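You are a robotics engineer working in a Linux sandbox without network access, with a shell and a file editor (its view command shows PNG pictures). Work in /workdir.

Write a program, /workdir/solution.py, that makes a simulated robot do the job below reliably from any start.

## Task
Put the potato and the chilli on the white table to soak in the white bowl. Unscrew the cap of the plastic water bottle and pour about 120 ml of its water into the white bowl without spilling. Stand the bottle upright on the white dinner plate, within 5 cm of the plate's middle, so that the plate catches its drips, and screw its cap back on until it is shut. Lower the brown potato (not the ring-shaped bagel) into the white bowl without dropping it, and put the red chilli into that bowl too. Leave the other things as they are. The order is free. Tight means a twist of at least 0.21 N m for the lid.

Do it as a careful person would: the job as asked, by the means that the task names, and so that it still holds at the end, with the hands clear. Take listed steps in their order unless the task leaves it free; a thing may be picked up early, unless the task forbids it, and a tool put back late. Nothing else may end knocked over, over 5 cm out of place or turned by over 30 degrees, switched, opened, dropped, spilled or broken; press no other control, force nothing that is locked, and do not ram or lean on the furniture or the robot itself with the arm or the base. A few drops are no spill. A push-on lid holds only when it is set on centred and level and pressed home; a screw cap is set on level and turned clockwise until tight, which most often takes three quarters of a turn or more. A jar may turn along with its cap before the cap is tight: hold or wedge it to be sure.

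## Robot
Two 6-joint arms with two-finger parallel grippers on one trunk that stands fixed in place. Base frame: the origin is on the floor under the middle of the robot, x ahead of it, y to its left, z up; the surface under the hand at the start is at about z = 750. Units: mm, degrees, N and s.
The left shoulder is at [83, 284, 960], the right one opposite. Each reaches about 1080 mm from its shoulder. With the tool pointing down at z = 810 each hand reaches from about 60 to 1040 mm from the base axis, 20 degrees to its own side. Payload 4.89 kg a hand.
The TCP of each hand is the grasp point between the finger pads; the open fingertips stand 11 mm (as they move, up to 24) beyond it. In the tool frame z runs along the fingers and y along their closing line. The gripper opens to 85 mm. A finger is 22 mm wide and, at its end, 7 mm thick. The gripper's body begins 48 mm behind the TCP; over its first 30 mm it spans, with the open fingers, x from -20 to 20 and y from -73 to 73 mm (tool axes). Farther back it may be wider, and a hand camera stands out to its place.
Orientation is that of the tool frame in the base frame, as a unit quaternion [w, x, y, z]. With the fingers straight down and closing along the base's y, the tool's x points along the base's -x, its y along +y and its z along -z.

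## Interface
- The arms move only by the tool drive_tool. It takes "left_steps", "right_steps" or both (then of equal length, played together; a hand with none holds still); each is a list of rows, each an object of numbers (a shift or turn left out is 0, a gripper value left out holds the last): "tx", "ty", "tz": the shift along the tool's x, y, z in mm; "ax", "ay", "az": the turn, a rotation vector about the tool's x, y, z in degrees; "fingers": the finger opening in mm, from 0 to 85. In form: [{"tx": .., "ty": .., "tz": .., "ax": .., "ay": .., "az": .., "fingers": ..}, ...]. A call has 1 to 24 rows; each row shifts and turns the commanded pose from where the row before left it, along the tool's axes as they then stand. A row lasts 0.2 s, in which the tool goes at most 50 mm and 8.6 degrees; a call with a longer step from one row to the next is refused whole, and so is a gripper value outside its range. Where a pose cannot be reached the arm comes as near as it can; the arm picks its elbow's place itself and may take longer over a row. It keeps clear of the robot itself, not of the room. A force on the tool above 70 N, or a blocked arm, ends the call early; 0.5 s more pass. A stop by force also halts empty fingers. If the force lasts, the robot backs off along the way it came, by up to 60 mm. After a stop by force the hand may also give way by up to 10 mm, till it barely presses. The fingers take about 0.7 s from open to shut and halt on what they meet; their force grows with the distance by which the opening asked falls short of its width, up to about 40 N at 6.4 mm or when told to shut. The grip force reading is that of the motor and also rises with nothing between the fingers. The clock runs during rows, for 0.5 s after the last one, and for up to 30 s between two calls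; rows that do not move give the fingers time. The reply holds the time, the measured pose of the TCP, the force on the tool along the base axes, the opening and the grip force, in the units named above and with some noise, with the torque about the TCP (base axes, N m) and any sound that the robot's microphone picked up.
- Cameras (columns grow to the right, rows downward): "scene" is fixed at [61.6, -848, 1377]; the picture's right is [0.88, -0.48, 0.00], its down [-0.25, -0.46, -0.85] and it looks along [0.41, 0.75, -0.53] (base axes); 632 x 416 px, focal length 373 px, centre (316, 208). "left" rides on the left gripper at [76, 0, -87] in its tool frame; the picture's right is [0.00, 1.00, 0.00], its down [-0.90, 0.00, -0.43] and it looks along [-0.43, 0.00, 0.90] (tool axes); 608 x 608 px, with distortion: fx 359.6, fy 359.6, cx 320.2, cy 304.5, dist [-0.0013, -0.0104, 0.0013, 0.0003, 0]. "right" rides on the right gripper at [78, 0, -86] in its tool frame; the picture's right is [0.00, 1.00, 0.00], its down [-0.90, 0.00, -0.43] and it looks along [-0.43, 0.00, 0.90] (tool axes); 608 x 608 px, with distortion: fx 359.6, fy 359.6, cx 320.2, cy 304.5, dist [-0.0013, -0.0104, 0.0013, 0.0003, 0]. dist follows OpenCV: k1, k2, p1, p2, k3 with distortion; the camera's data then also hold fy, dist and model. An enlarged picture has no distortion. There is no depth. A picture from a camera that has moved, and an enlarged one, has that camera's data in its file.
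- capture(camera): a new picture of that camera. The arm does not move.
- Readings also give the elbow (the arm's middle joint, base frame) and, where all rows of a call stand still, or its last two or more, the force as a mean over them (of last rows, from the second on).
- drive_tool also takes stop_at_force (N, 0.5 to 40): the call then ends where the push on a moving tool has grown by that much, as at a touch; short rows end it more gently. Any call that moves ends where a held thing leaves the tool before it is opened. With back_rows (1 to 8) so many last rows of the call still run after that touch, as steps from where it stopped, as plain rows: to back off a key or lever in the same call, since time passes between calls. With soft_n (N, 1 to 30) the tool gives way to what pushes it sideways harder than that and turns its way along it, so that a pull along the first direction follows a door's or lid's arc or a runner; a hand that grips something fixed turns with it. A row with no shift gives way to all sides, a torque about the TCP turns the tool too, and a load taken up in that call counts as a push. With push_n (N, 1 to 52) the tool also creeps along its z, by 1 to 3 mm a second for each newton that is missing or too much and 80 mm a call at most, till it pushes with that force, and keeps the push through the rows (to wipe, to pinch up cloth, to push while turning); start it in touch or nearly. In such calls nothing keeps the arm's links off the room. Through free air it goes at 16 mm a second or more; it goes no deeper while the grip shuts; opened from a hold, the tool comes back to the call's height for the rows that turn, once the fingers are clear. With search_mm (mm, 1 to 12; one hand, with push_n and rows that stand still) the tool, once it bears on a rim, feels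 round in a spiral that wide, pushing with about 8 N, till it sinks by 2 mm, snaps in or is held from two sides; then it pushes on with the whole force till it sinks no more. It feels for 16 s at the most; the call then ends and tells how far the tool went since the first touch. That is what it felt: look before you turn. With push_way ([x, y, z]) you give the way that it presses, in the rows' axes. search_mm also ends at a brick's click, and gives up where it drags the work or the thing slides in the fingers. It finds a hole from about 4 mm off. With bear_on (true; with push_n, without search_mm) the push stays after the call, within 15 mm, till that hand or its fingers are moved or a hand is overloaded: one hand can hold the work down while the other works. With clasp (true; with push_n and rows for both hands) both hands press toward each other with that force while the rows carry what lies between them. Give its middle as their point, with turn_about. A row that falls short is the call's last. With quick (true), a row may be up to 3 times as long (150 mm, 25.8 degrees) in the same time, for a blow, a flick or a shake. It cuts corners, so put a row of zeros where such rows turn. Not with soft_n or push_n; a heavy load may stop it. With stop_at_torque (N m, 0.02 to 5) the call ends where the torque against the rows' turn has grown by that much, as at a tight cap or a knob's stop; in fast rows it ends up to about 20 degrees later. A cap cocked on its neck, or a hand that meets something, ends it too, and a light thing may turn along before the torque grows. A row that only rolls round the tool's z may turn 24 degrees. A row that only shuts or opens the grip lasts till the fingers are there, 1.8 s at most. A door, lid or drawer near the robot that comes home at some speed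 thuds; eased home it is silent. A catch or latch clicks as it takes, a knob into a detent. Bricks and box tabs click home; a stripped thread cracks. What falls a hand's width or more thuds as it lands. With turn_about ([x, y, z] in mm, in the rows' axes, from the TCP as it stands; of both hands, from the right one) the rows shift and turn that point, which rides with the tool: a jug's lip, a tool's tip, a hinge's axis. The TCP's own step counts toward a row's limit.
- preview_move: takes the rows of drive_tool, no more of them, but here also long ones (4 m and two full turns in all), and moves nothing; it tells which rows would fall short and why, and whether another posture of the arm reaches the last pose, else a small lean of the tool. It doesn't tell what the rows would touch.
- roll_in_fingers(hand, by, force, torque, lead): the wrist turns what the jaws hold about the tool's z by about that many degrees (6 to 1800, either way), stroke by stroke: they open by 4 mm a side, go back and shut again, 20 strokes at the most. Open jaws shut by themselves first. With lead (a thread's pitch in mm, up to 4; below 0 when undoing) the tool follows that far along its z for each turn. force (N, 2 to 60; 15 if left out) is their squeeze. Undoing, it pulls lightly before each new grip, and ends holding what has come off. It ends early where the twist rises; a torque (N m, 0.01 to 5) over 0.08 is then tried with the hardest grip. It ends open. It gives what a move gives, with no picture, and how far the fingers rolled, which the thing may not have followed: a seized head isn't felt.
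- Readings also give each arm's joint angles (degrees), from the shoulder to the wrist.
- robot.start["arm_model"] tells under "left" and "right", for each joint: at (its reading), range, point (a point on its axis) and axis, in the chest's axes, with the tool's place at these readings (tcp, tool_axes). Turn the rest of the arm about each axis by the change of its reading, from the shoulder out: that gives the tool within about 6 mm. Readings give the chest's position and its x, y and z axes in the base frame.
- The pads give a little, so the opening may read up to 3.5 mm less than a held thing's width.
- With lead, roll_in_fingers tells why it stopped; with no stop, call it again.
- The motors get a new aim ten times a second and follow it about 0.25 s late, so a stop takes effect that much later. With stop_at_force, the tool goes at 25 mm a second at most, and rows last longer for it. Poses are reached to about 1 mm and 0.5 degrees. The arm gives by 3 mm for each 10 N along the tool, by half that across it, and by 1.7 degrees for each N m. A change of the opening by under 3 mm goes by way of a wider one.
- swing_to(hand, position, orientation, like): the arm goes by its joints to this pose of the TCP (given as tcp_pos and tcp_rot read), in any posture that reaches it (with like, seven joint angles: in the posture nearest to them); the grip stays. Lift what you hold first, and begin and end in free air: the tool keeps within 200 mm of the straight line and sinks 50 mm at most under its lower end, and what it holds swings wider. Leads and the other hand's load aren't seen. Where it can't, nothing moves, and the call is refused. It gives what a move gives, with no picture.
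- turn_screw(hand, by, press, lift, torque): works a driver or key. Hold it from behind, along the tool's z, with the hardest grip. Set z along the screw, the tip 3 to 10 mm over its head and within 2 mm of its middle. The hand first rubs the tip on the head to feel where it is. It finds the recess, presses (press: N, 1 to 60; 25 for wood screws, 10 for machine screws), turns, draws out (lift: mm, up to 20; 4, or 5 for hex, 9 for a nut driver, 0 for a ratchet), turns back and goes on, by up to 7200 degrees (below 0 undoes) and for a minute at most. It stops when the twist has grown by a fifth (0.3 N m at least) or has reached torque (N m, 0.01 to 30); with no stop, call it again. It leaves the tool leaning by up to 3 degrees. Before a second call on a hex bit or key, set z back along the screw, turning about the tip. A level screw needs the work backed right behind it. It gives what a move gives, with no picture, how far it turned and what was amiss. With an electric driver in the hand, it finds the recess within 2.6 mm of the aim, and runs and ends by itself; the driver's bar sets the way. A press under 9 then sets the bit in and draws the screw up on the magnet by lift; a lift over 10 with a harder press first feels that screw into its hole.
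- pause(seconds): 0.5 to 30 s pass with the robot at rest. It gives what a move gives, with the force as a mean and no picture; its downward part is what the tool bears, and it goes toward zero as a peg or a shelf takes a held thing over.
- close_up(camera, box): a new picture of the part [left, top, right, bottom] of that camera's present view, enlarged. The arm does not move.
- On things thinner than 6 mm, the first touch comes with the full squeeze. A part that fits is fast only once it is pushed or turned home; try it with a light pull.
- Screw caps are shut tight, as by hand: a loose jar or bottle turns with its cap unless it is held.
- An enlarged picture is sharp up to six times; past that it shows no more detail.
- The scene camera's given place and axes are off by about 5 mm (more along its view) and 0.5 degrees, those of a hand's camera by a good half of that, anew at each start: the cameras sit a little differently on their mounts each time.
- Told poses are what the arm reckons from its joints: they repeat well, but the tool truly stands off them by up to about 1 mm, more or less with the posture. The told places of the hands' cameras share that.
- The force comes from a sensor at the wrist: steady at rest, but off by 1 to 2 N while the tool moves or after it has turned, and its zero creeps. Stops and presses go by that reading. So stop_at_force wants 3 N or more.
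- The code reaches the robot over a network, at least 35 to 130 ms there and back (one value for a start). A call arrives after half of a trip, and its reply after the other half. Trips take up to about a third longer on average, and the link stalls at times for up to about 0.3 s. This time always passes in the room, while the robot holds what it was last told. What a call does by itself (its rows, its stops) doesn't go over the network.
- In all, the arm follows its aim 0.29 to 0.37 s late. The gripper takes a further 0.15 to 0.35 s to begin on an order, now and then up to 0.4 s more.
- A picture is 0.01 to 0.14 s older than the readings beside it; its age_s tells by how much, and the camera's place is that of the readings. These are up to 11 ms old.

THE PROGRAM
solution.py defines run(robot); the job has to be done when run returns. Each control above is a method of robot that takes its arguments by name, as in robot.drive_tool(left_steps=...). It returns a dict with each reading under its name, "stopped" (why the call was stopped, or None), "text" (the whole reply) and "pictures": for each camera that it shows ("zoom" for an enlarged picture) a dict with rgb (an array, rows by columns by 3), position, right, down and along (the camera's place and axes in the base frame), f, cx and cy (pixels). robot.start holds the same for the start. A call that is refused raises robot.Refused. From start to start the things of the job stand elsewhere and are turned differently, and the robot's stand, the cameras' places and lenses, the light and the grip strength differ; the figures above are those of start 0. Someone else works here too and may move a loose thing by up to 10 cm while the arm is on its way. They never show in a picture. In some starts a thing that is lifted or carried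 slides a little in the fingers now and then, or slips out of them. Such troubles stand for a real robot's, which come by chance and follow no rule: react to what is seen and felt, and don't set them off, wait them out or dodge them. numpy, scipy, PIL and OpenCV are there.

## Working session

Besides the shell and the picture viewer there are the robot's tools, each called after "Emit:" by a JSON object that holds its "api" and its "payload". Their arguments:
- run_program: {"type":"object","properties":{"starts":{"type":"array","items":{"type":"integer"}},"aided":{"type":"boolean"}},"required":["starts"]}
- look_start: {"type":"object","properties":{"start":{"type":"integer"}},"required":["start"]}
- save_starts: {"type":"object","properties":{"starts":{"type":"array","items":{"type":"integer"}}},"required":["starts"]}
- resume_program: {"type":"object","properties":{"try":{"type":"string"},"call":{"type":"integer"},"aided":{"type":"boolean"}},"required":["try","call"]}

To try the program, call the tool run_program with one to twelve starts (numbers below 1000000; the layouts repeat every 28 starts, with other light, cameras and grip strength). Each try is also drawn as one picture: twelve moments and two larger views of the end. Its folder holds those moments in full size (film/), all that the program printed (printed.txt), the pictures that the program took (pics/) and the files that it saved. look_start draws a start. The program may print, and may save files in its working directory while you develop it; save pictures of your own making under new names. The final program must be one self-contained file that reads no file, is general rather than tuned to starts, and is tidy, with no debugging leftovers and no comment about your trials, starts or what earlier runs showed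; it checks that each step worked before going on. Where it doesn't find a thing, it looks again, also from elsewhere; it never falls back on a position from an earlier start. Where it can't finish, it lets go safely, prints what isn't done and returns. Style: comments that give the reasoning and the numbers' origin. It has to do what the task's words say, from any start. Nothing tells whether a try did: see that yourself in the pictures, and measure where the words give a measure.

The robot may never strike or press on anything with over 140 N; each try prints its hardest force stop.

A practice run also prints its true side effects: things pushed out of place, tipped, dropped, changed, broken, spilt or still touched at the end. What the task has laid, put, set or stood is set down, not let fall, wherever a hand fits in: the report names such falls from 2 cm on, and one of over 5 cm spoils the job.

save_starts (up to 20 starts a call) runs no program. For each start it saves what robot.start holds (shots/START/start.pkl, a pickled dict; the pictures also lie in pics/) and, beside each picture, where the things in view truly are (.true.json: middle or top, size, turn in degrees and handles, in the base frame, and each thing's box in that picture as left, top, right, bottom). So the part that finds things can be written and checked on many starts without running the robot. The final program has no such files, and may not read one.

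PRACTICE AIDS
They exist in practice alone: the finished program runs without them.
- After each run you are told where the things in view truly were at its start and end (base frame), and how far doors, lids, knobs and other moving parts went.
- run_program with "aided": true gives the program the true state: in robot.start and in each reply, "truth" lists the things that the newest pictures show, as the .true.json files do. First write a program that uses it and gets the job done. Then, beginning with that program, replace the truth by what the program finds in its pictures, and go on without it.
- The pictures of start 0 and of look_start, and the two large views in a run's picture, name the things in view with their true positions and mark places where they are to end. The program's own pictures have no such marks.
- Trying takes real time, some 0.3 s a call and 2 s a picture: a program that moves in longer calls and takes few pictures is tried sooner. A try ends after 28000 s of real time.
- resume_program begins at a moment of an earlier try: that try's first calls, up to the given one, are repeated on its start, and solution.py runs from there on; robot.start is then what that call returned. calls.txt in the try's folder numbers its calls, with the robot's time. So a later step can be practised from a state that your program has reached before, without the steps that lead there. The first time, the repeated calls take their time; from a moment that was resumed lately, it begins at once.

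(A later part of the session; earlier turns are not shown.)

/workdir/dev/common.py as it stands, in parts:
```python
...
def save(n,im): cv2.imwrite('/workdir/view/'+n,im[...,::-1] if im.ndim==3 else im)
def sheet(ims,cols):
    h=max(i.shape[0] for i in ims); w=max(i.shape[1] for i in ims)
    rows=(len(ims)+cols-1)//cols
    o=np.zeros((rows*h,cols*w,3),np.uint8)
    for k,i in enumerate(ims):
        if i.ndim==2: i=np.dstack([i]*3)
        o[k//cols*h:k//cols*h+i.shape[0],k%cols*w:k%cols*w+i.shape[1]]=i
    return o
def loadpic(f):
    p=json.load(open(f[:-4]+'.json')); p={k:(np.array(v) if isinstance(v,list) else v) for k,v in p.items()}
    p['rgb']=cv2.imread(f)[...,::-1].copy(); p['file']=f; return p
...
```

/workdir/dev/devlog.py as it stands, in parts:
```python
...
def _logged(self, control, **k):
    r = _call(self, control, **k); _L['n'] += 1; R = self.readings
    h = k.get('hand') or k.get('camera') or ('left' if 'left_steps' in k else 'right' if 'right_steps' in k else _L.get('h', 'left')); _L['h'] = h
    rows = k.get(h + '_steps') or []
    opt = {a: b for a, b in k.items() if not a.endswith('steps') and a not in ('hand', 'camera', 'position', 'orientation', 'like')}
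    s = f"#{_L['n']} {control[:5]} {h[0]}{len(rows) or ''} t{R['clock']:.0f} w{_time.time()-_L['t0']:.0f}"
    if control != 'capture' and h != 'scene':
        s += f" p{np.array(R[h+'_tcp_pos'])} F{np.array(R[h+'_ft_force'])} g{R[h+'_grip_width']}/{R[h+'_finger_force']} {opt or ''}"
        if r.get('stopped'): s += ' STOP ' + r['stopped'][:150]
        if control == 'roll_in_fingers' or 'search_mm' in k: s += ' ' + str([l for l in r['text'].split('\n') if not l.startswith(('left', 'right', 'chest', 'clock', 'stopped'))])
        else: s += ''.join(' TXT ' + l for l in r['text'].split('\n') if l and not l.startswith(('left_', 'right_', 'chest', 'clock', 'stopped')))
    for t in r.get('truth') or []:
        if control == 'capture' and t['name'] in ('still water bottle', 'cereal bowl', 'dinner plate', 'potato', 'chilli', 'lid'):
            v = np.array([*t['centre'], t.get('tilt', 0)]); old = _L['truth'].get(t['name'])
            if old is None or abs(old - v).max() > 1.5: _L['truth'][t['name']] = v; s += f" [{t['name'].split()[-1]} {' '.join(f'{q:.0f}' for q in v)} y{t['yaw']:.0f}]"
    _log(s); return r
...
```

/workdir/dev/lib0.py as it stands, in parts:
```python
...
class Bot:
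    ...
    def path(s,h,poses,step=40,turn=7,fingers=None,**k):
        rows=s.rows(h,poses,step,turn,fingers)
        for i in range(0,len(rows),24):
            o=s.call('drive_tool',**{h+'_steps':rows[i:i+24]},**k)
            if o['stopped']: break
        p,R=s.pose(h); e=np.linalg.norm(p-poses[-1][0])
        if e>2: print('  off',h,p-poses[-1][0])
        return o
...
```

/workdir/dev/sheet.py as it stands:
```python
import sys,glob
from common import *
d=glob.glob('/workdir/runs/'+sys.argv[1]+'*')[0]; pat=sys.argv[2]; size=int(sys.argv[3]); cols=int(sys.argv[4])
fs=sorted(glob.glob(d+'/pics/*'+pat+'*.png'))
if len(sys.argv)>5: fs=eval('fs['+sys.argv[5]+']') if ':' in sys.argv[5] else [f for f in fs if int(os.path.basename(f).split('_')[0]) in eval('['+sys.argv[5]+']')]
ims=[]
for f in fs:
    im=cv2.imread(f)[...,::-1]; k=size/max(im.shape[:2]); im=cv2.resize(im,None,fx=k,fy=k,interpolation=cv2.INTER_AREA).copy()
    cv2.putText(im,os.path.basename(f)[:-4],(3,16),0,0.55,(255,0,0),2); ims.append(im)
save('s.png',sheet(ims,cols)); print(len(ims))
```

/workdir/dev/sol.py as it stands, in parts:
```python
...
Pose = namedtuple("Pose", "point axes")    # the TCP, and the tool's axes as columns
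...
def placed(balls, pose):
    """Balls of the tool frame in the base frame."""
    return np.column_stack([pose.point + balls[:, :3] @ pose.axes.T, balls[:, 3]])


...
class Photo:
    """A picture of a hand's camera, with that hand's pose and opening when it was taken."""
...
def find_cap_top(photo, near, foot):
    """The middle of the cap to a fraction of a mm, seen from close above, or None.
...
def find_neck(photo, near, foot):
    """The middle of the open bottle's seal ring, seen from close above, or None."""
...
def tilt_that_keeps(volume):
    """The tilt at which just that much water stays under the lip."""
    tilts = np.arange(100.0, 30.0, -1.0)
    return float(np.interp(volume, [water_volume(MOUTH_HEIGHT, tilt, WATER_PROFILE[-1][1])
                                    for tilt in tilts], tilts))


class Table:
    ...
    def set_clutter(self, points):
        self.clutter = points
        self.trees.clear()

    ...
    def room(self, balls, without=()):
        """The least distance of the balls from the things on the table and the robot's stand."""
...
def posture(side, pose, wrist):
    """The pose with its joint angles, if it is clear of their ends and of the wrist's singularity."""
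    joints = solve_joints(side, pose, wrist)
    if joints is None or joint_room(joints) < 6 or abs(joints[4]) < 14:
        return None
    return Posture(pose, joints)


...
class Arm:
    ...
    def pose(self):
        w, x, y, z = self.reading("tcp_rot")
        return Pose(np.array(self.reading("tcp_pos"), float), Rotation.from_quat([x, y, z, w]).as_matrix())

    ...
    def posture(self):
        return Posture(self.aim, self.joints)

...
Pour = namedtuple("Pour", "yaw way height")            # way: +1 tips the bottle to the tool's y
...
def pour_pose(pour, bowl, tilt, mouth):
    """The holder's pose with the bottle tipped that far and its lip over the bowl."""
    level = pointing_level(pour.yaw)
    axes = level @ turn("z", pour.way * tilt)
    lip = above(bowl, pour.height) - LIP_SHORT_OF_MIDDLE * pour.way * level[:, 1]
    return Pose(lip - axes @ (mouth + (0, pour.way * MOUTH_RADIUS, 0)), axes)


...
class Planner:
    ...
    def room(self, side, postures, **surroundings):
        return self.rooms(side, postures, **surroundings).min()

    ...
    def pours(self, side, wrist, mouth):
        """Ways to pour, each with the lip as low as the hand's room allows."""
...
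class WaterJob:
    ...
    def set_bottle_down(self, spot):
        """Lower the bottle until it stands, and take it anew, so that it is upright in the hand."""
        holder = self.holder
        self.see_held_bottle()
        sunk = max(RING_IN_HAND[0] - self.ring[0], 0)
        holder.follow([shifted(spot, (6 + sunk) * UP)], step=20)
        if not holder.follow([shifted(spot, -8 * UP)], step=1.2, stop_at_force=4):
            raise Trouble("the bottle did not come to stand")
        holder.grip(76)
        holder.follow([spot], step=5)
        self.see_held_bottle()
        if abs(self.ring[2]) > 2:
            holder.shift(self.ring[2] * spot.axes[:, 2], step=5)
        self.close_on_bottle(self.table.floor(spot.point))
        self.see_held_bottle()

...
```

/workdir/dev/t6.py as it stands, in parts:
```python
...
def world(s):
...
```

View /workdir/runs/007_start14/film.png

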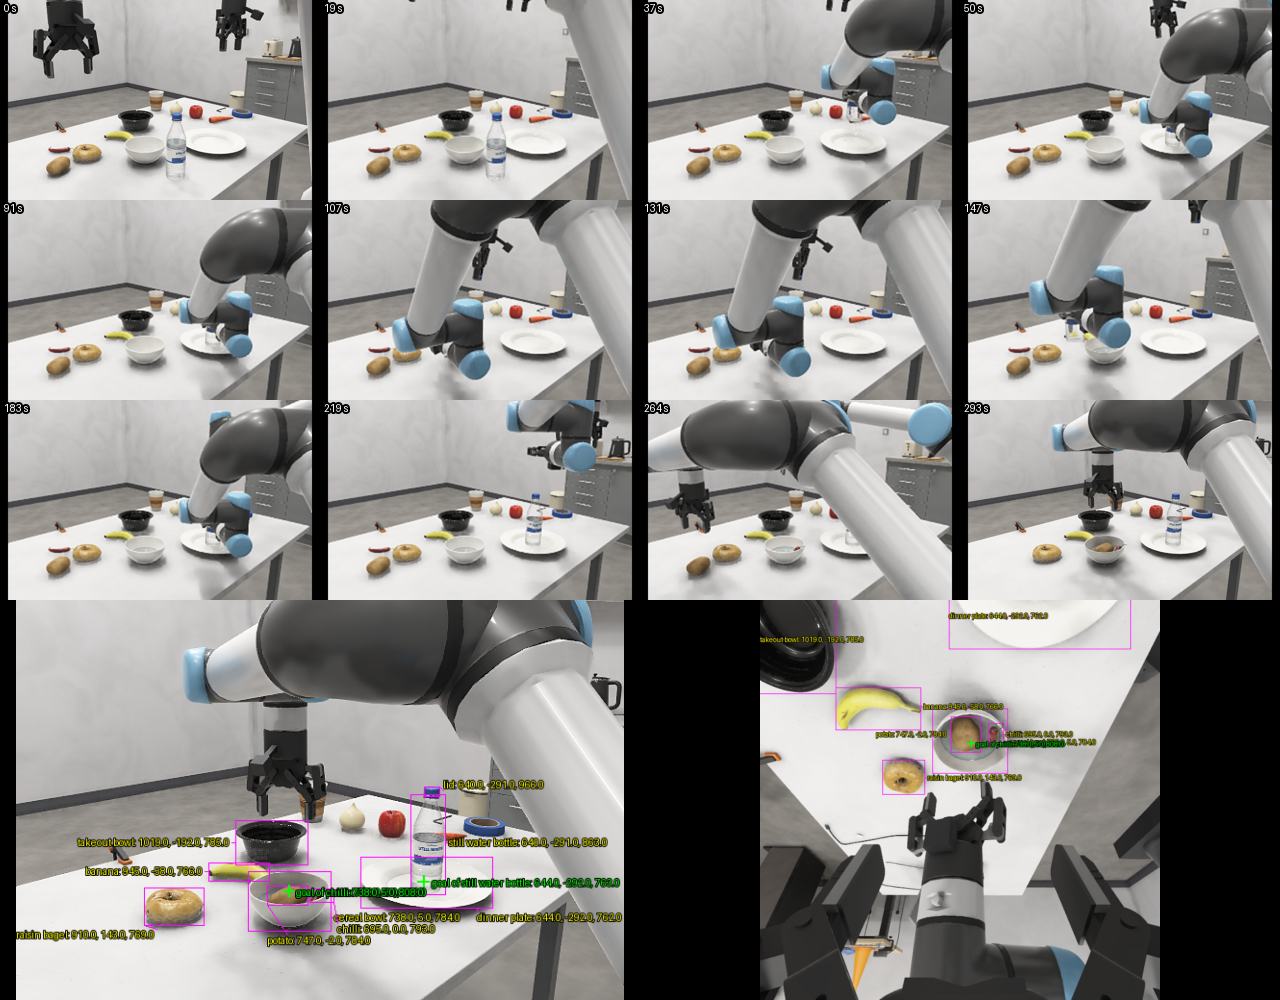

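```bash
cd /workdir/runs/007_start14; ls; cat $(find . -name log.txt) | sed 's/the force on the tool changed.*/FORCE/; s/stop_at_force/sf/' | grep -v "^ *> \(go\|watch\|park\)\|= watch\|= park" | cut -c1-210
```

```text
calls.txt
film
film.png
log.txt
meta.pkl
pics
printed.txt
solution.py
> first_survey
  #1 drive l9 t3 w4 p[ 399.8  250.3 1319.7] F[-0.8  0.1  0.3] g85.1/0.1  TXT left joints allow a turn about the tool's z of: [180.0, -170.0]
 #2 captu l t3 w5 [bottle 586 6 856 0 y-92] [bowl 737 4 784 0 y59] [plate 644 -292 762 0 y75] [potato 881 264 774 0 y107] [chilli 1024 190 759 1 y-145] [lid 586 6 960 0 y-92]
  #3 drive r6 t5 w8 p[ 399.6 -250.  1320.1] F[-0.6  0.  -1.1] g85.1/0.2  TXT right joints allow a turn about the tool's z of: [170.0, -180.0]
 #4 captu r t5 w10
  #5 drive l9 t7 w13 p[ 721.   250.1 1300. ] F[-0.4 -0.3 -0.4] g85.1/0.1  TXT left joints allow a turn about the tool's z of: [170.0, -170.0]
 #6 captu l t7 w15
  #7 drive r9 t10 w18 p[ 720.4 -249.7 1299.3] F[-1.3  0.4  0.3] g85.1/0.0  TXT right joints allow a turn about the tool's z of: [170.0, -170.0]
 #8 captu r t10 w20
 = mount_error [ 1.5  0.  -4.8]
 = mount_error [ 1.3 -2.7  1. ]
 = locate plate [ 641.9 -291.7]
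 = locate bowl [733.5   4. ]
 = locate bottle [584.2   6.1]
 = locate potato [881.1 264.3]
 = locate chilli [1024.1  193.7]
 > search ((., ., .), (., ., .))
 = search True
> do
 > take_bottle
  > choose_hands
   #9 drive l2 t19 w40 p[ 720.5  250.2 1300.3] F[-0.4 -0.6  0. ] g85.1/0.0  TXT left joints allow a turn about the tool's z of: [170.0, -170.0]
   #10 swing l t24 w48 p[ 499.     5.9 1150. ] F[7.6 1.1 4.8] g85.1/0.0 
   #11 drive l8 t26 w52 p[499.8   6.1 864.9] F[7.6 0.8 4.2] g85.1/0.1  TXT left joints allow a turn about the tool's z of: [170.0, -170.0]
  > see_standing_bottle
   #12 captu l t26 w54
   = find_ring [84.8  1.5 95.1]
  = see_standing_bottle 10.5
  #13 drive l5 t28 w57 p[549.7   5.6 864.9] F[7.9 1.4 5. ] g85.1/0.1  TXT left joints allow a turn about the tool's z of: [170.0, -170.0]
  > see_standing_bottle
   #14 captu l t28 w58
   = find_ring [85.6  0.8 39.9]
  = see_standing_bottle 5.5
  #15 drive l5 t30 w60 p[589.5   5.  865. ] F[8.  1.  4.7] g85.1/0.1  TXT left joints allow a turn about the tool's z of: [170.0, -170.0]
  > see_standing_bottle
   #16 captu l t30 w62
   = find_ring [84.9  0.4 -1. ]
  = see_standing_bottle 4.5
  > close_on_bottle 0.0
   #17 drive l2 t33 w66 p[589.4   5.4 865.2] F[8.3 1.8 4.7] g63.3/33.1  TXT left joints allow a turn about the tool's z of: [170.0, -170.0]
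 > stand_bottle
   #18 drive l15 t37 w75 p[ 641.9 -291.8  980. ] F[9.6 1.8 0.9] g63.3/33.7  TXT left joints allow a turn about the tool's z of: [170.0, -170.0]
  > look_again right plate
    #19 drive r4 t39 w80 p[ 702.8 -291.2 1200.5] F[ 0.  -0.2  0.1] g85.1/0.0  TXT right joints allow a turn about the tool's z of: [170.0, -170.0]
   #20 captu r t39 w82 [bottle 640 -289 971 0 y-133] [lid 639 -290 1075 0 y-133]
   = locate plate [ 642.3 -292. ]
  = look_again 0.5
  > set_bottle_down [ 641.9 -291.7  873. ] z[ 77 -64   0] y-130
   #21 captu l t39 w84
   = find_ring [84.6  1.9 -0.2]
   #22 drive l6 t42 w88 p[ 642.  -291.3  880.5] F[8.9 1.7 1. ] g63.3/33.8  TXT left joints allow a turn about the tool's z of: [170.0, -170.0]
   #23 drive l15 t44 w94 p[ 642.3 -291.4  871.8] F[-0.1  0.  -2.4] g63.3/33.7 {'sf': 4} STOP stopped in row 12 (left hand): FORCE
   #24 drive l2 t46 w97 p[ 642.2 -291.4  871.7] F[0.6 0.5 0.2] g77.0/0.1  TXT left joints allow a turn about the tool's z of: [170.0, -170.0]
   #25 drive l2 t47 w99 p[ 641.7 -292.   872.5] F[0.2 0.3 0.2] g77.0/0.0  TXT left joints allow a turn about the tool's z of: [170.0, -170.0]
   #26 captu l t47 w101 [bottle 640 -289 863 0 y-132] [lid 640 -289 966 0 y-132]
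   = find_ring [83.6 -0.2  0.2]
   > close_on_bottle 8.0
    #27 drive l2 t50 w106 p[ 641.9 -291.3  872.7] F[ 1.4 -0.5 -0.1] g63.6/33.7  TXT left joints allow a turn about the tool's z of: [170.0, -170.0]
   #28 captu l t50 w109
   = find_ring [83.7  2.1  0.8]
 > unscrew
  > bring_capper 0
    #29 drive r5 t52 w113 p[ 641.2 -292.8 1068.8] F[ 0.4 -0.3  0.3] g85.1/0.0  TXT right joints allow a turn about the tool's z of: [170.0, -170.0]
  = bring_capper [ 641.  -293.1  984. ]
  #30 captu r t52 w114 [lid 639 -291 966 1 y-133]
  = find_cap_top None
  #31 drive r5 t54 w119 p[ 641.4 -292.4 1013.7] F[-0.5 -0.2  0.5] g50.0/0.2  TXT right joints allow a turn about the tool's z of: [170.0, -170.0]
  #32 captu r t54 w120
  = find_cap_top None
  #33 drive r4 t55 w124 p[ 641.7 -292.6  984.2] F[ 0.  -0.4  1. ] g50.0/0.1  TXT right joints allow a turn about the tool's z of: [170.0, -170.0]
  #34 roll_ r t80 w192 p[ 639.6 -290.4  993.1] F[ 2.3 -6.  -5.2] g31.1/34.1 {'by': -720, 'force': 40, 'torque': 1.5, 'lead': -3.0} STOP it has come off its thread and is still held ['fingers rolled: -330.0', 's
  #35 drive r5 t82 w197 p[ 639.6 -290.4 1007.8] F[ 2.  -6.6 -5.9] g31.1/33.9  TXT right joints allow a turn about the tool's z of: [320.0, -20.0]
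  #36 drive r3 t83 w200 p[ 639.4 -290.3 1032.8] F[ 2.2 -6.1 -6.2] g31.1/33.9  TXT right joints allow a turn about the tool's z of: [320.0, -20.0]
  > bring_capper 150.0
    #37 drive r2 t84 w204 p[ 641.  -292.7 1068.6] F[ 1.8 -5.3 -6.1] g31.1/33.8  TXT right joints allow a turn about the tool's z of: [320.0, -20.0]
  = bring_capper [ 641.3 -292.9  984. ]
  #38 captu r t84 w205 [lid 640 -292 1050 0 y-163]
  = find_neck None
 > pour
  > water_left
   #39 captu l t84 w207
   = find_ring [83.7  2.2  0.6]
   = find_water_level 123.8
  = water_left 365.7
  > get_ready_to_pour
     #40 drive r22 t91 w230 p[ 299.8 -479.8 1149. ] F[-0.4  0.2  0.2] g31.1/33.6  TXT right joints allow a turn about the tool's z of: [200.0, -140.0]
    #41 drive l19 t96 w243 p[764.3 115.4 976.7] F[ 0.2 -1.3 -4.1] g63.6/33.5  TXT left joints allow a turn about the tool's z of: [170.0, -170.0]
   > look_again right bowl
     #42 drive r17 t100 w257 p[ 693.8  -18.7 1083. ] F[-0.3 -1.2 -1.6] g31.1/34.0  TXT right joints allow a turn about the tool's z of: [180.0, -160.0]
    #43 captu r t100 w259 [bottle 762 116 967 0 y-108] [lid 697 -17 1064 10 y78]
    = locate bowl [734.8   2.2]
   = look_again 2.2
  = get_ready_to_pour (-15, 1, 157.0)
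  > tip (-15, 1, 157.0) 75.3 85.7
   #44 captu l t100 w261
   = find_ring [83.7  2.1  0.6]
   #45 drive l15 t105 w271 p[764.7 112.3 882.6] F[-5.1 -3.  -6.1] g63.6/33.2  TXT left joints allow a turn about the tool's z of: [100.0, -240.0]
   #46 captu l t105 w273 [bottle 765 122 879 69 y-113]
   = find_ring [83.1  0.6  1.1]
   #47 captu r t105 w275
   = locate bowl [734.5   3.1]
   #48 drive l6 t107 w287 p[764.6 113.4 891.3] F[-4.8 -2.8 -7. ] g63.6/33.8  TXT left joints allow a turn about the tool's z of: [100.0, -250.0]
   #49 drive l22 t112 w344 p[765.2 113.9 908. ] F[-5.6 -2.3 -7.1] g63.3/33.0  TXT left joints allow a turn about the tool's z of: [90.0, -260.0]
   #50 pause l t116 w406 p[765.3 113.9 908.4] F[-5.8 -2.4 -6.9] g63.3/33.2 {'seconds': 3}
   #51 drive l19 t120 w447 p[765.3 112.6 976.6] F[-0.1 -0.4 -3.3] g63.3/33.3  TXT left joints allow a turn about the tool's z of: [170.0, -170.0]
  > water_left
   #52 captu l t120 w449 [bottle 763 113 967 1 y-108]
   = find_ring [83.5  1.8  0.7]
   = find_water_level 92.0
  = water_left 268.6
  > get_ready_to_pour
    #53 drive l2 t122 w454 p[764.6 113.8 975.9] F[-0.8 -1.  -4. ] g63.3/33.4  TXT left joints allow a turn about the tool's z of: [170.0, -170.0]
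   > look_again right bowl
     #54 drive r2 t124 w459 p[ 695.1  -20.  1083. ] F[-0.8 -0.6 -1.4] g31.1/34.1  TXT right joints allow a turn about the tool's z of: [180.0, -160.0]
    #55 captu r t124 w461
    = locate bowl [735.    1.5]
   = look_again 1.7
  = get_ready_to_pour (-15, 1, 157.0)
  > tip (-15, 1, 157.0) 79.9 86.7
   #56 captu l t124 w463
   = find_ring [83.7  2.5  1. ]
   #57 drive l16 t128 w474 p[765.6 113.5 891. ] F[-4.9 -2.8 -5.3] g63.3/33.6  TXT left joints allow a turn about the tool's z of: [100.0, -240.0]
   #58 captu l t128 w477 [bottle 766 123 888 74 y-115]
   = find_ring [82.8  0.6  0.4]
   #59 captu r t128 w480
   = locate bowl [734.8   2.9]
   #60 drive l6 t131 w489 p[765.  113.  899.1] F[-4.7 -2.5 -6.3] g63.3/32.8  TXT left joints allow a turn about the tool's z of: [90.0, -250.0]
   #61 drive l15 t134 w524 p[766.  112.8 910. ] F[-5.8 -4.1 -6.3] g63.3/33.5  TXT left joints allow a turn about the tool's z of: [80.0, -260.0]
   #62 pause l t138 w568 p[766.  112.8 910.1] F[-6.1 -3.6 -5.9] g63.3/33.2 {'seconds': 3}
   #63 drive l19 t142 w607 p[765.4 113.6 976.1] F[-0.7 -0.4 -3.3] g63.3/33.2  TXT left joints allow a turn about the tool's z of: [170.0, -170.0]
  > water_left
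   #64 captu l t142 w609 [bottle 763 114 966 0 y-108]
   = find_ring [83.5  1.4  0.5]
   = find_water_level 80.2
  = water_left 232.7
 > stand_bottle
    #65 drive r10 t147 w622 p[ 599.4 -330.  1269.2] F[-0.2  0.1 -0.3] g31.1/33.7  TXT right joints allow a turn about the tool's z of: [190.0, -160.0]
   #66 drive l16 t151 w634 p[ 642.  -290.9  978.4] F[ 0.3  0.  -3. ] g63.3/33.2  TXT left joints allow a turn about the tool's z of: [170.0, -170.0]
  > look_again right plate
    #67 drive r5 t153 w641 p[ 695.1 -261.3 1200.3] F[ 1.3 -1.9 -1.4] g31.1/34.1  TXT right joints allow a turn about the tool's z of: [200.0, -150.0]
   #68 captu r t153 w643 [bottle 641 -289 968 0 y-133] [lid 693 -262 1182 10 y78]
   = locate plate [ 642.9 -293.3]
  = look_again 1.5
  > set_bottle_down [ 642.3 -292.   873. ] z[ 77 -64   0] y-130
   #69 captu l t153 w646
   = find_ring [83.6  1.8  0.9]
   #70 drive l6 t155 w651 p[ 642.2 -291.5  879.8] F[-0.2  0.2 -3.1] g63.3/33.8  TXT left joints allow a turn about the tool's z of: [170.0, -170.0]
   #71 drive l15 t158 w658 p[ 642.4 -291.6  872.7] F[ 0.6  0.  -2.1] g63.3/33.2 {'sf': 4} STOP stopped in row 10 (left hand): FORCE
   #72 drive l2 t160 w662 p[ 642.4 -291.5  872.7] F[0.3 0.4 0.4] g77.0/0.0  TXT left joints allow a turn about the tool's z of: [170.0, -170.0]
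   #73 drive l2 t161 w664 p[ 642.4 -291.5  872.7] F[0.1 0.  0.2] g77.0/0.1  TXT left joints allow a turn about the tool's z of: [170.0, -170.0]
   #74 captu l t161 w666 [bottle 641 -289 863 0 y-133]
   = find_ring [83.4  0.7  0.5]
   > close_on_bottle 8.0
    #75 drive l2 t163 w670 p[ 641.9 -291.8  872.9] F[0.2 0.5 0.8] g63.6/33.6  TXT left joints allow a turn about the tool's z of: [170.0, -170.0]
   #76 captu l t163 w672 [bottle 640 -291 863 1 y-133]
   = find_ring [83.5  2.4  1.6]
 > screw_on
  > bring_capper 150.0
    #77 drive r16 t167 w685 p[ 641.7 -294.7 1068.3] F[ 1.7 -5.8 -5.5] g31.1/33.9  TXT right joints allow a turn about the tool's z of: [320.0, -20.0]
  = bring_capper [ 641.6 -294.4  984. ]
  #78 captu r t167 w687 [lid 641 -294 1050 0 y-163]
  = find_neck None
  > seat_cap [ 641.6 -294.4  984. ] z[   0    0 -100] y-121
   #79 drive r6 t170 w693 p[ 641.7 -294.7  998.6] F[ 2.6 -5.9 -4.8] g31.1/33.9  TXT right joints allow a turn about the tool's z of: [320.0, -20.0]
   #80 drive r20 t172 w699 p[ 641.5 -294.6  994.8] F[-0.1 -0.1  0. ] g31.1/34.1 {'sf': 4} STOP stopped in row 8 (right hand): FORCE
   #81 drive r2 t183 w735 p[ 641.4 -290.5  988.1] F[-1.2 -0.2  0.4] g31.1/33.2 {'push_n': 6, 'search_mm': 5} STOP stopped in row 2 (right hand): it sank and bears again, or is held from two sides; the commanded
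  = seat_cap True
  > start_thread
   #82 drive r22 t189 w751 p[ 641.1 -291.   985.5] F[-5.8 11.4  4.6] g31.1/34.4 {'push_n': 6, 'stop_at_torque': 0.8} TXT right joints allow a turn about the tool's z of: [100.0, -240.0]
   #83 drive r10 t190 w755 p[ 640.9 -290.3  986.6] F[-0.2  0.7 -2.6] g31.1/32.9 {'sf': 5} STOP stopped in row 6 (right hand): FORCE
   #84 drive r2 t192 w759 p[ 641.4 -290.8  986.4] F[-1.4  2.4 -0.6] g31.1/34.0  TXT right joints allow a turn about the tool's z of: [100.0, -240.0]
  = start_thread True
  #85 roll_ r t207 w801 p[ 641.4 -290.7  985. ] F[ 0.1  0.1 -0.5] g46.2/0.0 {'by': 540, 'force': 30, 'torque': 0.38, 'lead': 3.0} STOP the twist at the wrist rose to the torque asked for ['fingers rolled: 38.0'
  #86 drive r2 t209 w805 p[ 641.4 -290.8  985. ] F[ 0.1 -0.3 -0.1] g85.1/0.0  TXT right joints allow a turn about the tool's z of: [110.0, -240.0]
  #87 drive r5 t210 w809 p[ 641.2 -291.  1070.6] F[ 0.6 -0.2 -0.9] g85.1/0.1  TXT right joints allow a turn about the tool's z of: [110.0, -240.0]
 > release_bottle
  #88 drive l2 t212 w812 p[ 642.3 -292.1  873.9] F[0.3 0.2 0.4] g85.1/0.1  TXT left joints allow a turn about the tool's z of: [170.0, -170.0]
  #89 drive l6 t214 w815 p[ 577.6 -236.7  873.6] F[-0.1 -0.1  0.8] g85.1/0.1  TXT left joints allow a turn about the tool's z of: [170.0, -170.0]
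  > clear_hands
    #90 drive r9 t217 w820 p[ 600.1 -630.8 1150.8] F[ 1.3 -2.3 -2.4] g85.1/0.2  TXT right joints allow a turn about the tool's z of: [180.0, -160.0]
    #91 drive l8 t219 w823 p[ 578.5 -235.9 1151.1] F[ 1.  -0.2  0.2] g85.1/0.0  TXT left joints allow a turn about the tool's z of: [170.0, -170.0]
    #92 swing l t224 w829 p[ 299.8  330.3 1150. ] F[-9.8 -3.3 -5.5] g85.1/0.0 
    #93 drive l2 t225 w831 p[ 299.8  330.3 1149.9] F[-9.5 -3.3 -5.6] g85.1/0.1  TXT left joints allow a turn about the tool's z of: [140.0, -200.0]
> do
 > choose_grip
 = choose_grip (left, Choice(31 [1016.2  201.   780. ] z[ 37  -8 -93] y-41 40))
 > pick left Choice(31 [1016.2  201.   780. ] z[ 37  -8 -93] y-41 40)
   #94 drive l20 t230 w842 p[968.5 211.1 900.4] F[-16.   -5.5  -7.8] g85.1/0.0  TXT left joints allow a turn about the tool's z of: [50.0, -300.0]
  #95 captu l t230 w844 [lid 640 -291 966 0 y-74]
  = locate chilli [1026.9  195.3]
  #96 drive l5 t233 w849 p[1005.4  207.1  813. ] F[-16.6  -5.4  -8.3] g40.0/0.1  TXT left joints allow a turn about the tool's z of: [40.0, -300.0]
  #97 drive l8 t236 w853 p[1017.7  203.7  781.1] F[0.1 0.6 2.6] g40.0/0.0 {'sf': 6} TXT left joints allow a turn about the tool's z of: [40.0, -300.0]
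  #98 drive l2 t237 w856 p[1017.5  203.7  780.2] F[-0.1  0.9  0.3] g18.1/33.8  TXT left joints allow a turn about the tool's z of: [40.0, -300.0]
  #99 drive l4 t239 w859 p[1017.9  203.6  800.5] F[ 0.4  1.1 -1.4] g18.1/33.1  TXT left joints allow a turn about the tool's z of: [40.0, -300.0]
  #100 drive l6 t240 w863 p[970.8 218.1 900.1] F[-0.2  0.5 -0.4] g17.8/33.4  TXT left joints allow a turn about the tool's z of: [40.0, -300.0]
 = pick True
 > lay left
   #101 drive l12 t244 w871 p[708.8  16.2 934.2] F[0.6 0.4 1.2] g17.8/34.0  TXT left joints allow a turn about the tool's z of: [60.0, -280.0]
  > look_again right bowl
    #102 drive r19 t249 w883 p[ 796.1 -103.5 1061.4] F[ 3.6 -8.1 -7.8] g85.1/0.0  TXT right joints allow a turn about the tool's z of: [290.0, -60.0]
   #103 captu r t249 w885 [chilli 706 4 911 23 y-150]
   = locate bowl [738.7   1.9]
  = look_again 4.0
  #104 drive l7 t251 w890 p[713.1  15.1 834.3] F[0.8 1.3 1.3] g17.8/34.0  TXT left joints allow a turn about the tool's z of: [60.0, -280.0]
  #105 drive l18 t254 w898 p[713.   15.1 820.9] F[ 0.3 -0.7 -0.5] g17.8/34.2 {'sf': 3} STOP stopped in row 10 (left hand): FORCE
  #106 drive l2 t255 w901 p[712.9  15.  821.2] F[ 0.1 -0.5 -0.5] g28.5/0.0  TXT left joints allow a turn about the tool's z of: [60.0, -280.0]
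  #107 drive l6 t257 w905 p[712.9  15.  861.4] F[ 0.4  0.6 -0.6] g28.5/0.1  TXT left joints allow a turn about the tool's z of: [60.0, -280.0]
  #108 drive l4 t259 w908 p[712.8  14.8 934.1] F[ 0.5  0.3 -0.7] g28.5/0.1  TXT left joints allow a turn about the tool's z of: [60.0, -280.0]
  #109 drive l2 t261 w912 p[712.9  14.9 934. ] F[ 0.1 -0.1 -1.6] g85.1/0.0  TXT left joints allow a turn about the tool's z of: [60.0, -280.0]
  #110 captu l t261 w914 [chilli 705 -1 788 47 y-145]
> do
 > choose_grip
 = choose_grip (left, Choice(0 [881.5 263.4 778.1] z[   0    0 -100] y20 85.0))
 > pick left Choice(0 [881.5 263.4 778.1] z[   0    0 -100] y20 85.0)
   #111 drive l12 t264 w919 p[882.6 262.7 908.7] F[3.7 0.7 0.6] g85.1/0.0  TXT left joints allow a turn about the tool's z of: [100.0, -240.0]
  #112 captu l t264 w921
  = locate potato [882.1 263.7]
  #113 drive l5 t266 w924 p[883.5 261.9 814.5] F[2.9 1.7 0.3] g85.1/0.1  TXT left joints allow a turn about the tool's z of: [100.0, -240.0]
  #114 drive l9 t269 w927 p[883.7 261.9 779. ] F[ 0.  -1.5  0.2] g85.1/0.1 {'sf': 6} TXT left joints allow a turn about the tool's z of: [100.0, -240.0]
  #115 drive l2 t271 w931 p[883.6 261.9 779.1] F[ 0.  -1.2 -0.4] g59.9/33.6  TXT left joints allow a turn about the tool's z of: [100.0, -240.0]
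  #116 drive l4 t273 w934 p[883.5 261.9 799.1] F[-0.1 -1.  -1.9] g59.9/33.8  TXT left joints allow a turn about the tool's z of: [100.0, -240.0]
  #117 drive l6 t275 w938 p[883.3 261.8 909.3] F[-0.2 -1.1 -1.9] g59.9/33.9  TXT left joints allow a turn about the tool's z of: [100.0, -240.0]
 = pick True
 > lay left
   #118 drive l10 t278 w943 p[758.2  -3.9 952.9] F[-0.7 -1.  -1.2] g59.9/33.9  TXT left joints allow a turn about the tool's z of: [120.0, -220.0]
  > look_again right bowl
    #119 drive r5 t280 w947 p[ 737.6 -190.1 1159.3] F[ 2.5 -7.3 -6.2] g85.1/0.1  TXT right joints allow a turn about the tool's z of: [260.0, -80.0]
   #120 captu r t280 w950 [potato 757 -1 948 2 y107]
   = locate bowl [738.1  -0.5]
  = look_again 2.4
  #121 drive l7 t282 w954 p[758.1  -5.5 852. ] F[-0.4 -0.6 -2.2] g59.9/33.7  TXT left joints allow a turn about the tool's z of: [120.0, -220.0]
  #122 drive l18 t286 w963 p[758.1  -5.3 820. ] F[-0.2 -0.6 -0.9] g59.9/33.5 {'sf': 3} TXT left joints allow a turn about the tool's z of: [120.0, -220.0]
  #123 drive l2 t288 w973 p[758.   -5.3 820. ] F[ 0.  -0.3  0.7] g70.3/0.1  TXT left joints allow a turn about the tool's z of: [120.0, -220.0]
  #124 drive l6 t290 w979 p[757.7  -5.4 859.9] F[ 0.2 -0.1  0.2] g70.3/0.1  TXT left joints allow a turn about the tool's z of: [120.0, -220.0]
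  #125 drive l5 t292 w982 p[758.1  -5.6 952.7] F[0.6 0.8 0.6] g70.3/0.0  TXT left joints allow a turn about the tool's z of: [120.0, -220.0]
  #126 drive l2 t293 w985 p[758.1  -5.6 952.8] F[ 0.6 -0.1  0.5] g85.1/0.0  TXT left joints allow a turn about the tool's z of: [120.0, -220.0]
  #127 captu l t293 w987 [potato 747 -2 784 12 y93] [chilli 695 0 793 27 y-116]
```

```bash
cd /workdir/dev; sed -i "s/('left_', 'right_', 'chest'/('left_', 'right_', 'left joints', 'right joints', 'chest'/" devlog.py
cat > lg.sh <<'E'
#!/bin/bash
# compact log of a run
cat /workdir/runs/$1/log.txt | sed "s/the force on the tool changed by as much.*/FORCE/; s/stop_at_force/sf/; s/TXT [a-z]* joints allow.*//; s/stopped in row/row/; s/ ([a-z]* hand)//; s/\([^ ]\)  */\1 /g; s/\[ /[/g; s/^ *//" | grep -v "^> \(go\|watch\|park\|search (\|see_standing\|choose_\)\|= watch\|= park\|= see_st"
E
chmod +x lg.sh; ls ../runs/007_start14/pics | tr '\n' ' '; python sheet.py 007_start14 "" 400 4 30,32,38,78,43,55,110,127; for s in 0 3 9; do ./lg.sh 007_start$s | grep "find_cap\|find_neck\|tip\|mount\|search_mm" | cut -c1-100| tr '\n' ';'; echo; done;  ./lg.sh 007_start9 | tail -42 | head -24
```

```text
000_left.json 000_left.png 000_right.json 000_right.png 000_scene.json 000_scene.png 002_left.json 002_left.png 004_right.json 004_right.png 007_left.json 007_left.png 009_right.json 009_right.png 015_left.json 015_left.png 017_left.json 017_left.png 020_left.json 020_left.png 025_right.json 025_right.png 026_left.json 026_left.png 032_left.json 032_left.png 035_left.json 035_left.png 037_right.json 037_right.png 039_right.json 039_right.png 047_right.json 047_right.png 048_left.json 048_left.png 054_right.json 054_right.png 055_left.json 055_left.png 057_left.json 057_left.png 058_right.json 058_right.png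 065_left.json 065_left.png 069_right.json 069_right.png 070_left.json 070_left.png 072_left.json 072_left.png 073_right.json 073_right.png 080_left.json 080_left.png 085_right.json 085_right.png 086_left.json 086_left.png 092_left.json 092_left.png 094_left.json 094_left.png 097_right.json 097_right.png 117_left.json 117_left.png 127_right.json 127_right.png 134_left.json 134_left.png 137_left.json 137_left.png 146_right.json 146_right.png 153_left.json 153_left.png 3
= mount_error [-2.5 -1.3 -1.4];= mount_error [2. 7. -4.];= find_cap_top None;= find_cap_top None;= find_neck None;> tip (150, -1, 157.0) 75.1 85.6;> tip (150, -1, 127.0) 79.7 86.6;= find_neck None;#75 drive l2 t163 w688 p[356.6 204.2 979.1] F[-0.4 -0.5 0.4] g31.5/39.7 {'push_n': 6, 'search_mm': 5;
= mount_error [-0.5 0.3 -0.1];= mount_error [1.4 -0.1 3.6];= find_cap_top None;= find_cap_top None;= find_neck None;> tip (-150, 1, 157.0) 75.4 85.8;> tip (-150, 1, 157.0) 80.0 86.7;= find_neck None;#79 drive r2 t170 w717 p[354.1 -228.9 988.1] F[0.2 0.1 0.1] g31.2/35.4 {'push_n': 6, 'search_mm': 5};
= mount_error [-0.5 -2.2 2.4];= mount_error [1.8 1. -0.7];= find_cap_top None;= find_cap_top None;= find_neck None;> tip (0, -1, 157.0) 75.4 85.8;> tip (0, -1, 157.0) 79.8 87.0;= find_neck None;#78 drive r2 t182 w712 p[734.2 -155.3 979.5] F[0.4 0. 0.6] g31.7/32.0 {'push_n': 6, 'search_mm': 5} ;
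#103 drive r13 t250 w892 p[400.2 -250.4 1320.2] F[0.5 0.2 -0.6] g85.1/0.0 
#104 captu r t250 w894
#105 drive r9 t252 w901 p[720.6 -248.8 1300.4] F[-0.6 0.2 -0.4] g85.1/0.0 
#106 captu r t252 w903
= locate plate [901.7 291.4]
= search True
= look_again inf
#107 drive l2 t255 w908 p[903.6 291.5 981.4] F[-1.3 -1.3 -3.8] g61.2/31.7 
> look_again right plate
#108 drive r11 t258 w915 p[675.2 161.3 1256.8] F[0.2 1.2 -1.5] g85.1/0.0 
#109 captu r t258 w916 [lid 902 288 1076 0 y-45]
= locate plate None
> search
#110 drive r13 t262 w925 p[400.1 -250.6 1319.6] F[-0.1 0.5 -0.8] g85.1/0.0 
#111 captu r t262 w926
#112 drive r9 t264 w932 p[720.3 -249.8 1300. ] F[0.1 0.9 -1.3] g85.1/0.1 
#113 captu r t264 w934
= locate plate [902. 291.4]
= search True
= look_again inf
!! stand_bottle Trouble('the plate does not stay in one place')
!! do Trouble('the plate does not stay in one place')
Traceback (most recent call last):
File "solution.py", line 1804, in run
```

View /workdir/view/s.png

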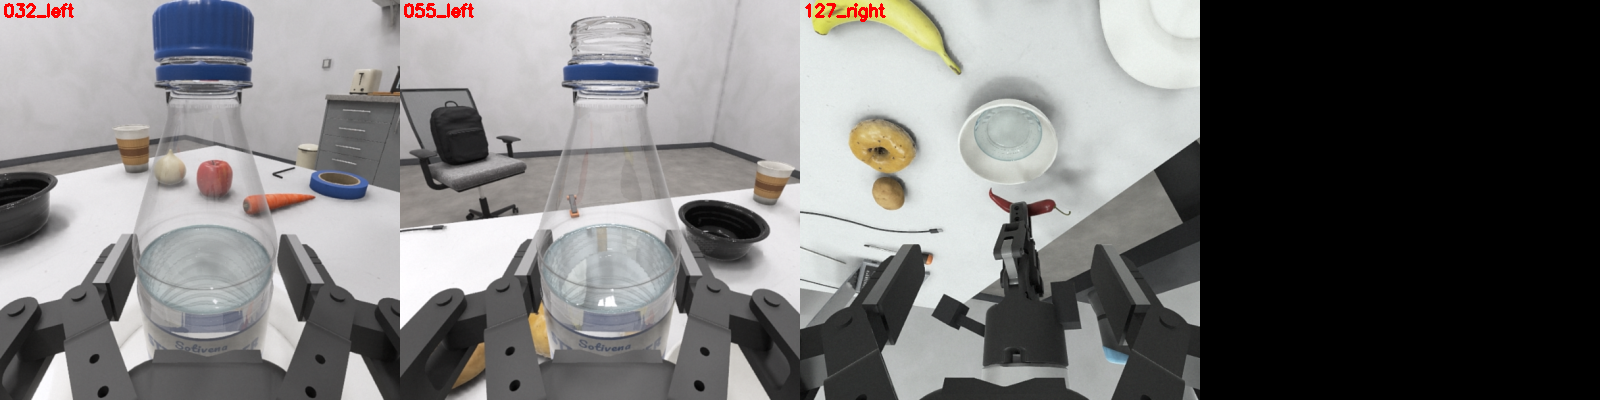

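```bash
cd /workdir/dev; cat >> common.py <<'E'
def rundir(run): return sorted(glob.glob(f'/workdir/runs/{run}'))[0]
def files(run):
    d=rundir(run); m=pickle.load(open(d+'/meta.pkl','rb'))
    fs=[f for f in sorted(glob.glob(d+'/pics/*.png'),key=lambda f:int(os.path.basename(f).split('_')[0])) if not os.path.basename(f).startswith('000') and f.endswith(('left.png','right.png'))]
    ks=[k for k in m['photos'] if k[0]]
    return {k[0]:(f,m['photos'][k]) for k,f in zip(ks,fs)},m
def rp(S,run,n,way=True,err=None):
    f,(pose,op,e,w)=files(run)[0][n]
    return S.Photo(loadpic(f),S.Pose(*pose),op,e if err is None else err,w if way is True else way)
def loglines(run): return open(rundir(run)+'/log.txt').read().split('\n')
def before(run,word):
    """numbers of the captures that precede log lines with that word"""
    out=[];n=None
    for l in loglines(run):
        l=l.strip()
        if ' captu ' in l: n=int(l.split()[0][1:])
        if word in l: out.append(n)
    return out
E
cat > sh.py <<'E'
# sh.py size cols run:ids|word[@x0,y0,x1,y1] ...
import sys
from common import *
size=int(sys.argv[1]); ims=[]
for a in sys.argv[3:]:
    a,_,box=a.partition('@'); runs,ids=a.split(':')
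    for run in sorted(os.path.basename(d) for d in glob.glob('/workdir/runs/'+runs)):
        F=files(run)[0]
        if ids[0] in '0123456789': L=eval('['+ids+']')
        elif ids=='last': L=[max(F)]
        else:
            w,_,sl=ids.partition('#'); L=before(run,w); L=[L[i] for i in eval('['+sl+']') if -len(L)<=i<len(L)] if sl else L
        for n in L:
            im=cv2.imread(F[n][0])[...,::-1]
            if box: x0,y0,x1,y1=eval(box); im=im[y0:y1,x0:x1]
            k=size/max(im.shape[:2]); im=cv2.resize(im,None,fx=k,fy=k,interpolation=cv2.INTER_AREA if k<1 else cv2.INTER_CUBIC).copy()
            cv2.putText(im,f"{run.split('start')[1]}#{n}",(3,16),0,0.55,(255,0,0),2); ims.append(im)
save('s.png',sheet(ims,int(sys.argv[2]))); print(len(ims))
E
python sh.py 380 4 007_start14:30,32,38,43 007_start14:110,127@150,120,490,460 007_start9:109 007_start0:last@150,120,490,460
```

```text
8
```

View /workdir/view/s.png

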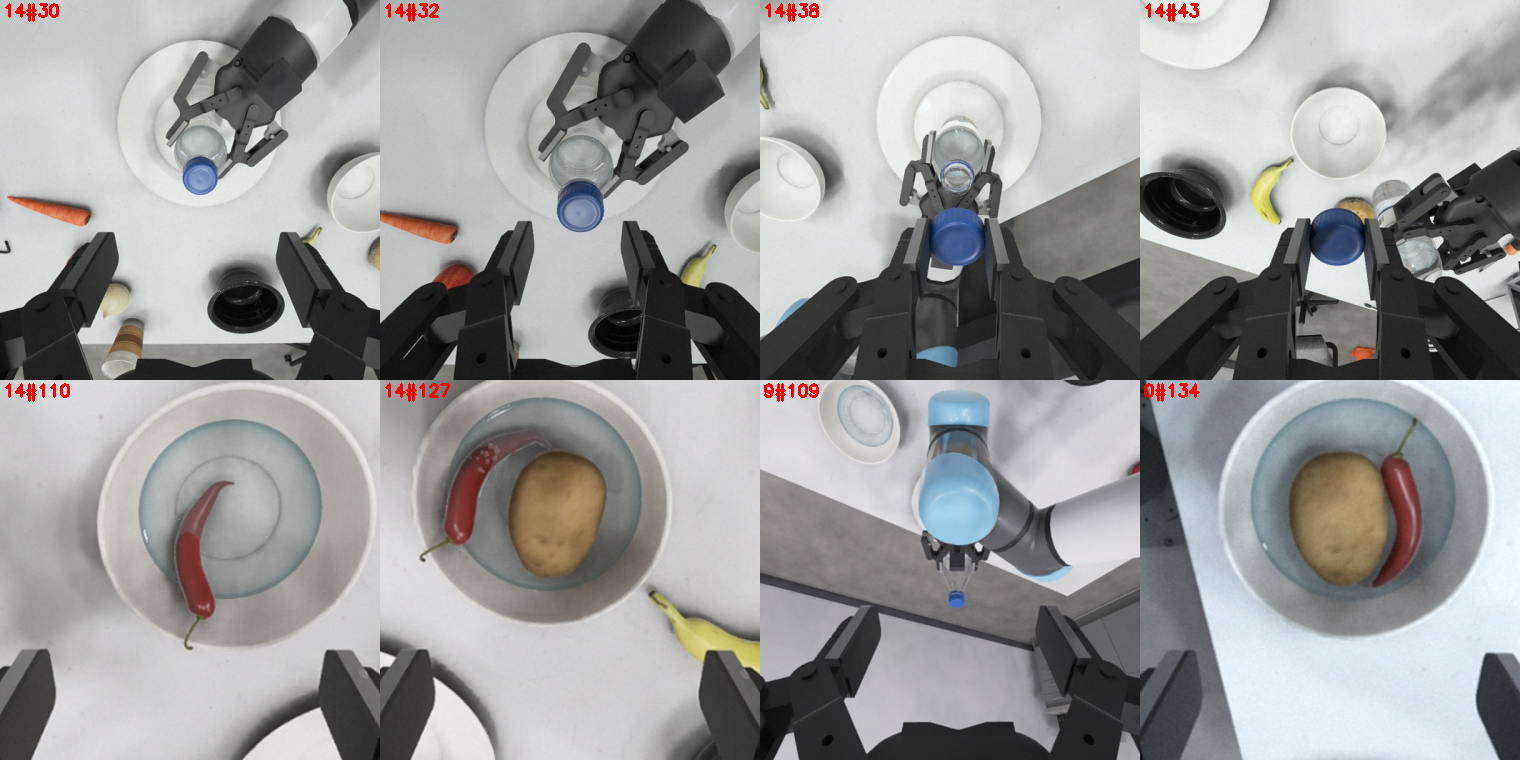

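```bash
cd /workdir/dev; cat > /tmp/d.py <<'E'
import sys; sys.path.insert(0,'/workdir/dev')
from t6 import *
for s,foot in((14,8),(0,0),(3,8),(9,0)):
    run=f'007_start{s}'; o=''
    for n in before(run,'find_cap_top'):
        p=rp(S,run,n,()); o+=f" cap {S.find_cap_top(p,p.pose.point,foot)}"
    for n in before(run,'find_neck'):
        p=rp(S,run,n,()); p.in_the_way=S.placed(S.HELD_CAP,p.pose); o+=f" neck {S.find_neck(p,p.pose.point,foot)}"
    print(s,o,[l.split('p[')[1].split(']')[0] for l in loglines(run) if 'roll_' in l or 'search_mm' in l])
t=world(14); m=files('007_start14')[1]; t.set_clutter(m['clutter']); P=S.Planner(t)
for mouth in ([98,0,0],[95.4,2.2,.6]):
    print([(c.detail.yaw,c.detail.way,int(c.detail.height),round(c.cost)) for c in P.pours('left',-1,np.array(mouth))])
for h in (117,137,157):
  po=S.Pour(-15,1,h); mouth=np.array([95.4,0,0]); W=t.places['bowl']
  print(h,[(ti,round(P.room('left',[S.posture('left',S.pour_pose(po,W,ti,mouth),-1)],opening=63,load=S.HELD_BOTTLE,without=('bottle',)))) for ti in (65,69,72,75,78,82,86)])
from scipy.optimize import least_squares
Vs=np.linspace(150,400,40); Th=np.array([S.tilt_that_keeps(v) for v in Vs])
def sim(V,sched,k,d,p):
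    t,th=np.transpose(sched); 
    for a in np.interp(np.arange(0,t.sum(),.05),np.cumsum(t),th): V-=.05*k*max(a-np.interp(V,Vs,Th)-d,0)**p
    return V
old=[(0,77)]+[x for a in range(78,86) for x in((.4,a),(5,a))]+[(.2,81)]
def new(a,b,n): return [(0,a),(n*.2,b),(3.8,b),(.2,b-2.5),(.2,b-7)]
D=[(366.8,old,263.2),(365.7,new(75.3,85.7,22),269.5),(269.5,new(79.9,86.7,15),234)]
for p in (1,1.5,2,2.5):
    r=least_squares(lambda x:[sim(a,s,*x,p)-b for a,s,b in D],[5,.5]); print(p,r.x.tolist(),r.fun,[round(365.7-sim(365.7,new(76,b,(b-76)*2+1),*r.x,p)) for b in (86,86.5,87,87.5)])
E
python /tmp/d.py
```

```text
14  cap [ 637.9 -290.6] cap [ 638.5 -290.5] neck None neck None [' 639.6 -290.4  993.1', ' 641.4 -290.5  988.1', ' 641.4 -290.7  985. ']
0  cap [355.  204.7] cap [355.9 203.8] neck [357.5 202.2] neck [357.5 201.8] ['355.6 203.7 984.5', '356.6 204.2 979.1', '357.  202.7 976.2']
3  cap [ 354.3 -227.7] cap [ 354.3 -227.6] neck [ 354.9 -229.4] neck [ 353.3 -230.1] [' 354.2 -227.5  992.8', ' 354.1 -228.9  988.1', ' 356.3 -230.3  985.7']
9  cap [ 733.8 -156.2] cap [ 733.3 -156.1] neck None neck [ 734.8 -156.4] [' 734.4 -155.5  984.4', ' 734.2 -155.3  979.5', ' 734.8 -156.1  976.7']
[(-75, -1, 127, 38), (-60, -1, 127, 29), (-45, -1, 127, 29), (-30, -1, 127, 29), (-15, -1, 127, 29), (-15, 1, 127, 29), (0, -1, 142, 44), (0, 1, 127, 29), (15, 1, 127, 29)]
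[(-75, -1, 157, 66), (-75, 1, 157, 69), (-60, -1, 157, 57), (-45, -1, 157, 57), (-30, -1, 157, 57), (-15, -1, 157, 57), (-15, 1, 157, 54), (0, -1, 157, 57), (0, 1, 157, 54), (15, 1, 157, 54)]
117 [(65, 3), (69, 8), (72, 12), (75, 15), (78, 18), (82, 22), (86, 27)]
137 [(65, 7), (69, 11), (72, 14), (75, 17), (78, 21), (82, 27), (86, 33)]
157 [(65, 10), (69, 16), (72, 21), (75, 26), (78, 31), (82, 38), (86, 45)]
1 [6.622157354529769, 0.5940579758639047] [ 0.4  0.2 -0.8] [102, 111, 121, 131]
1.5 [3.102105855241447, 0.023813708099707093] [-0.1 -0.1  0.3] [102, 112, 122, 133]
2 [1.236161740239806, -0.5866513864550433] [-0.4 -0.3  0.8] [103, 113, 123, 134]
2.5 [0.4360973866226823, -1.2117414544581042] [-0.5 -0.3  1.2] [103, 113, 124, 135]
```

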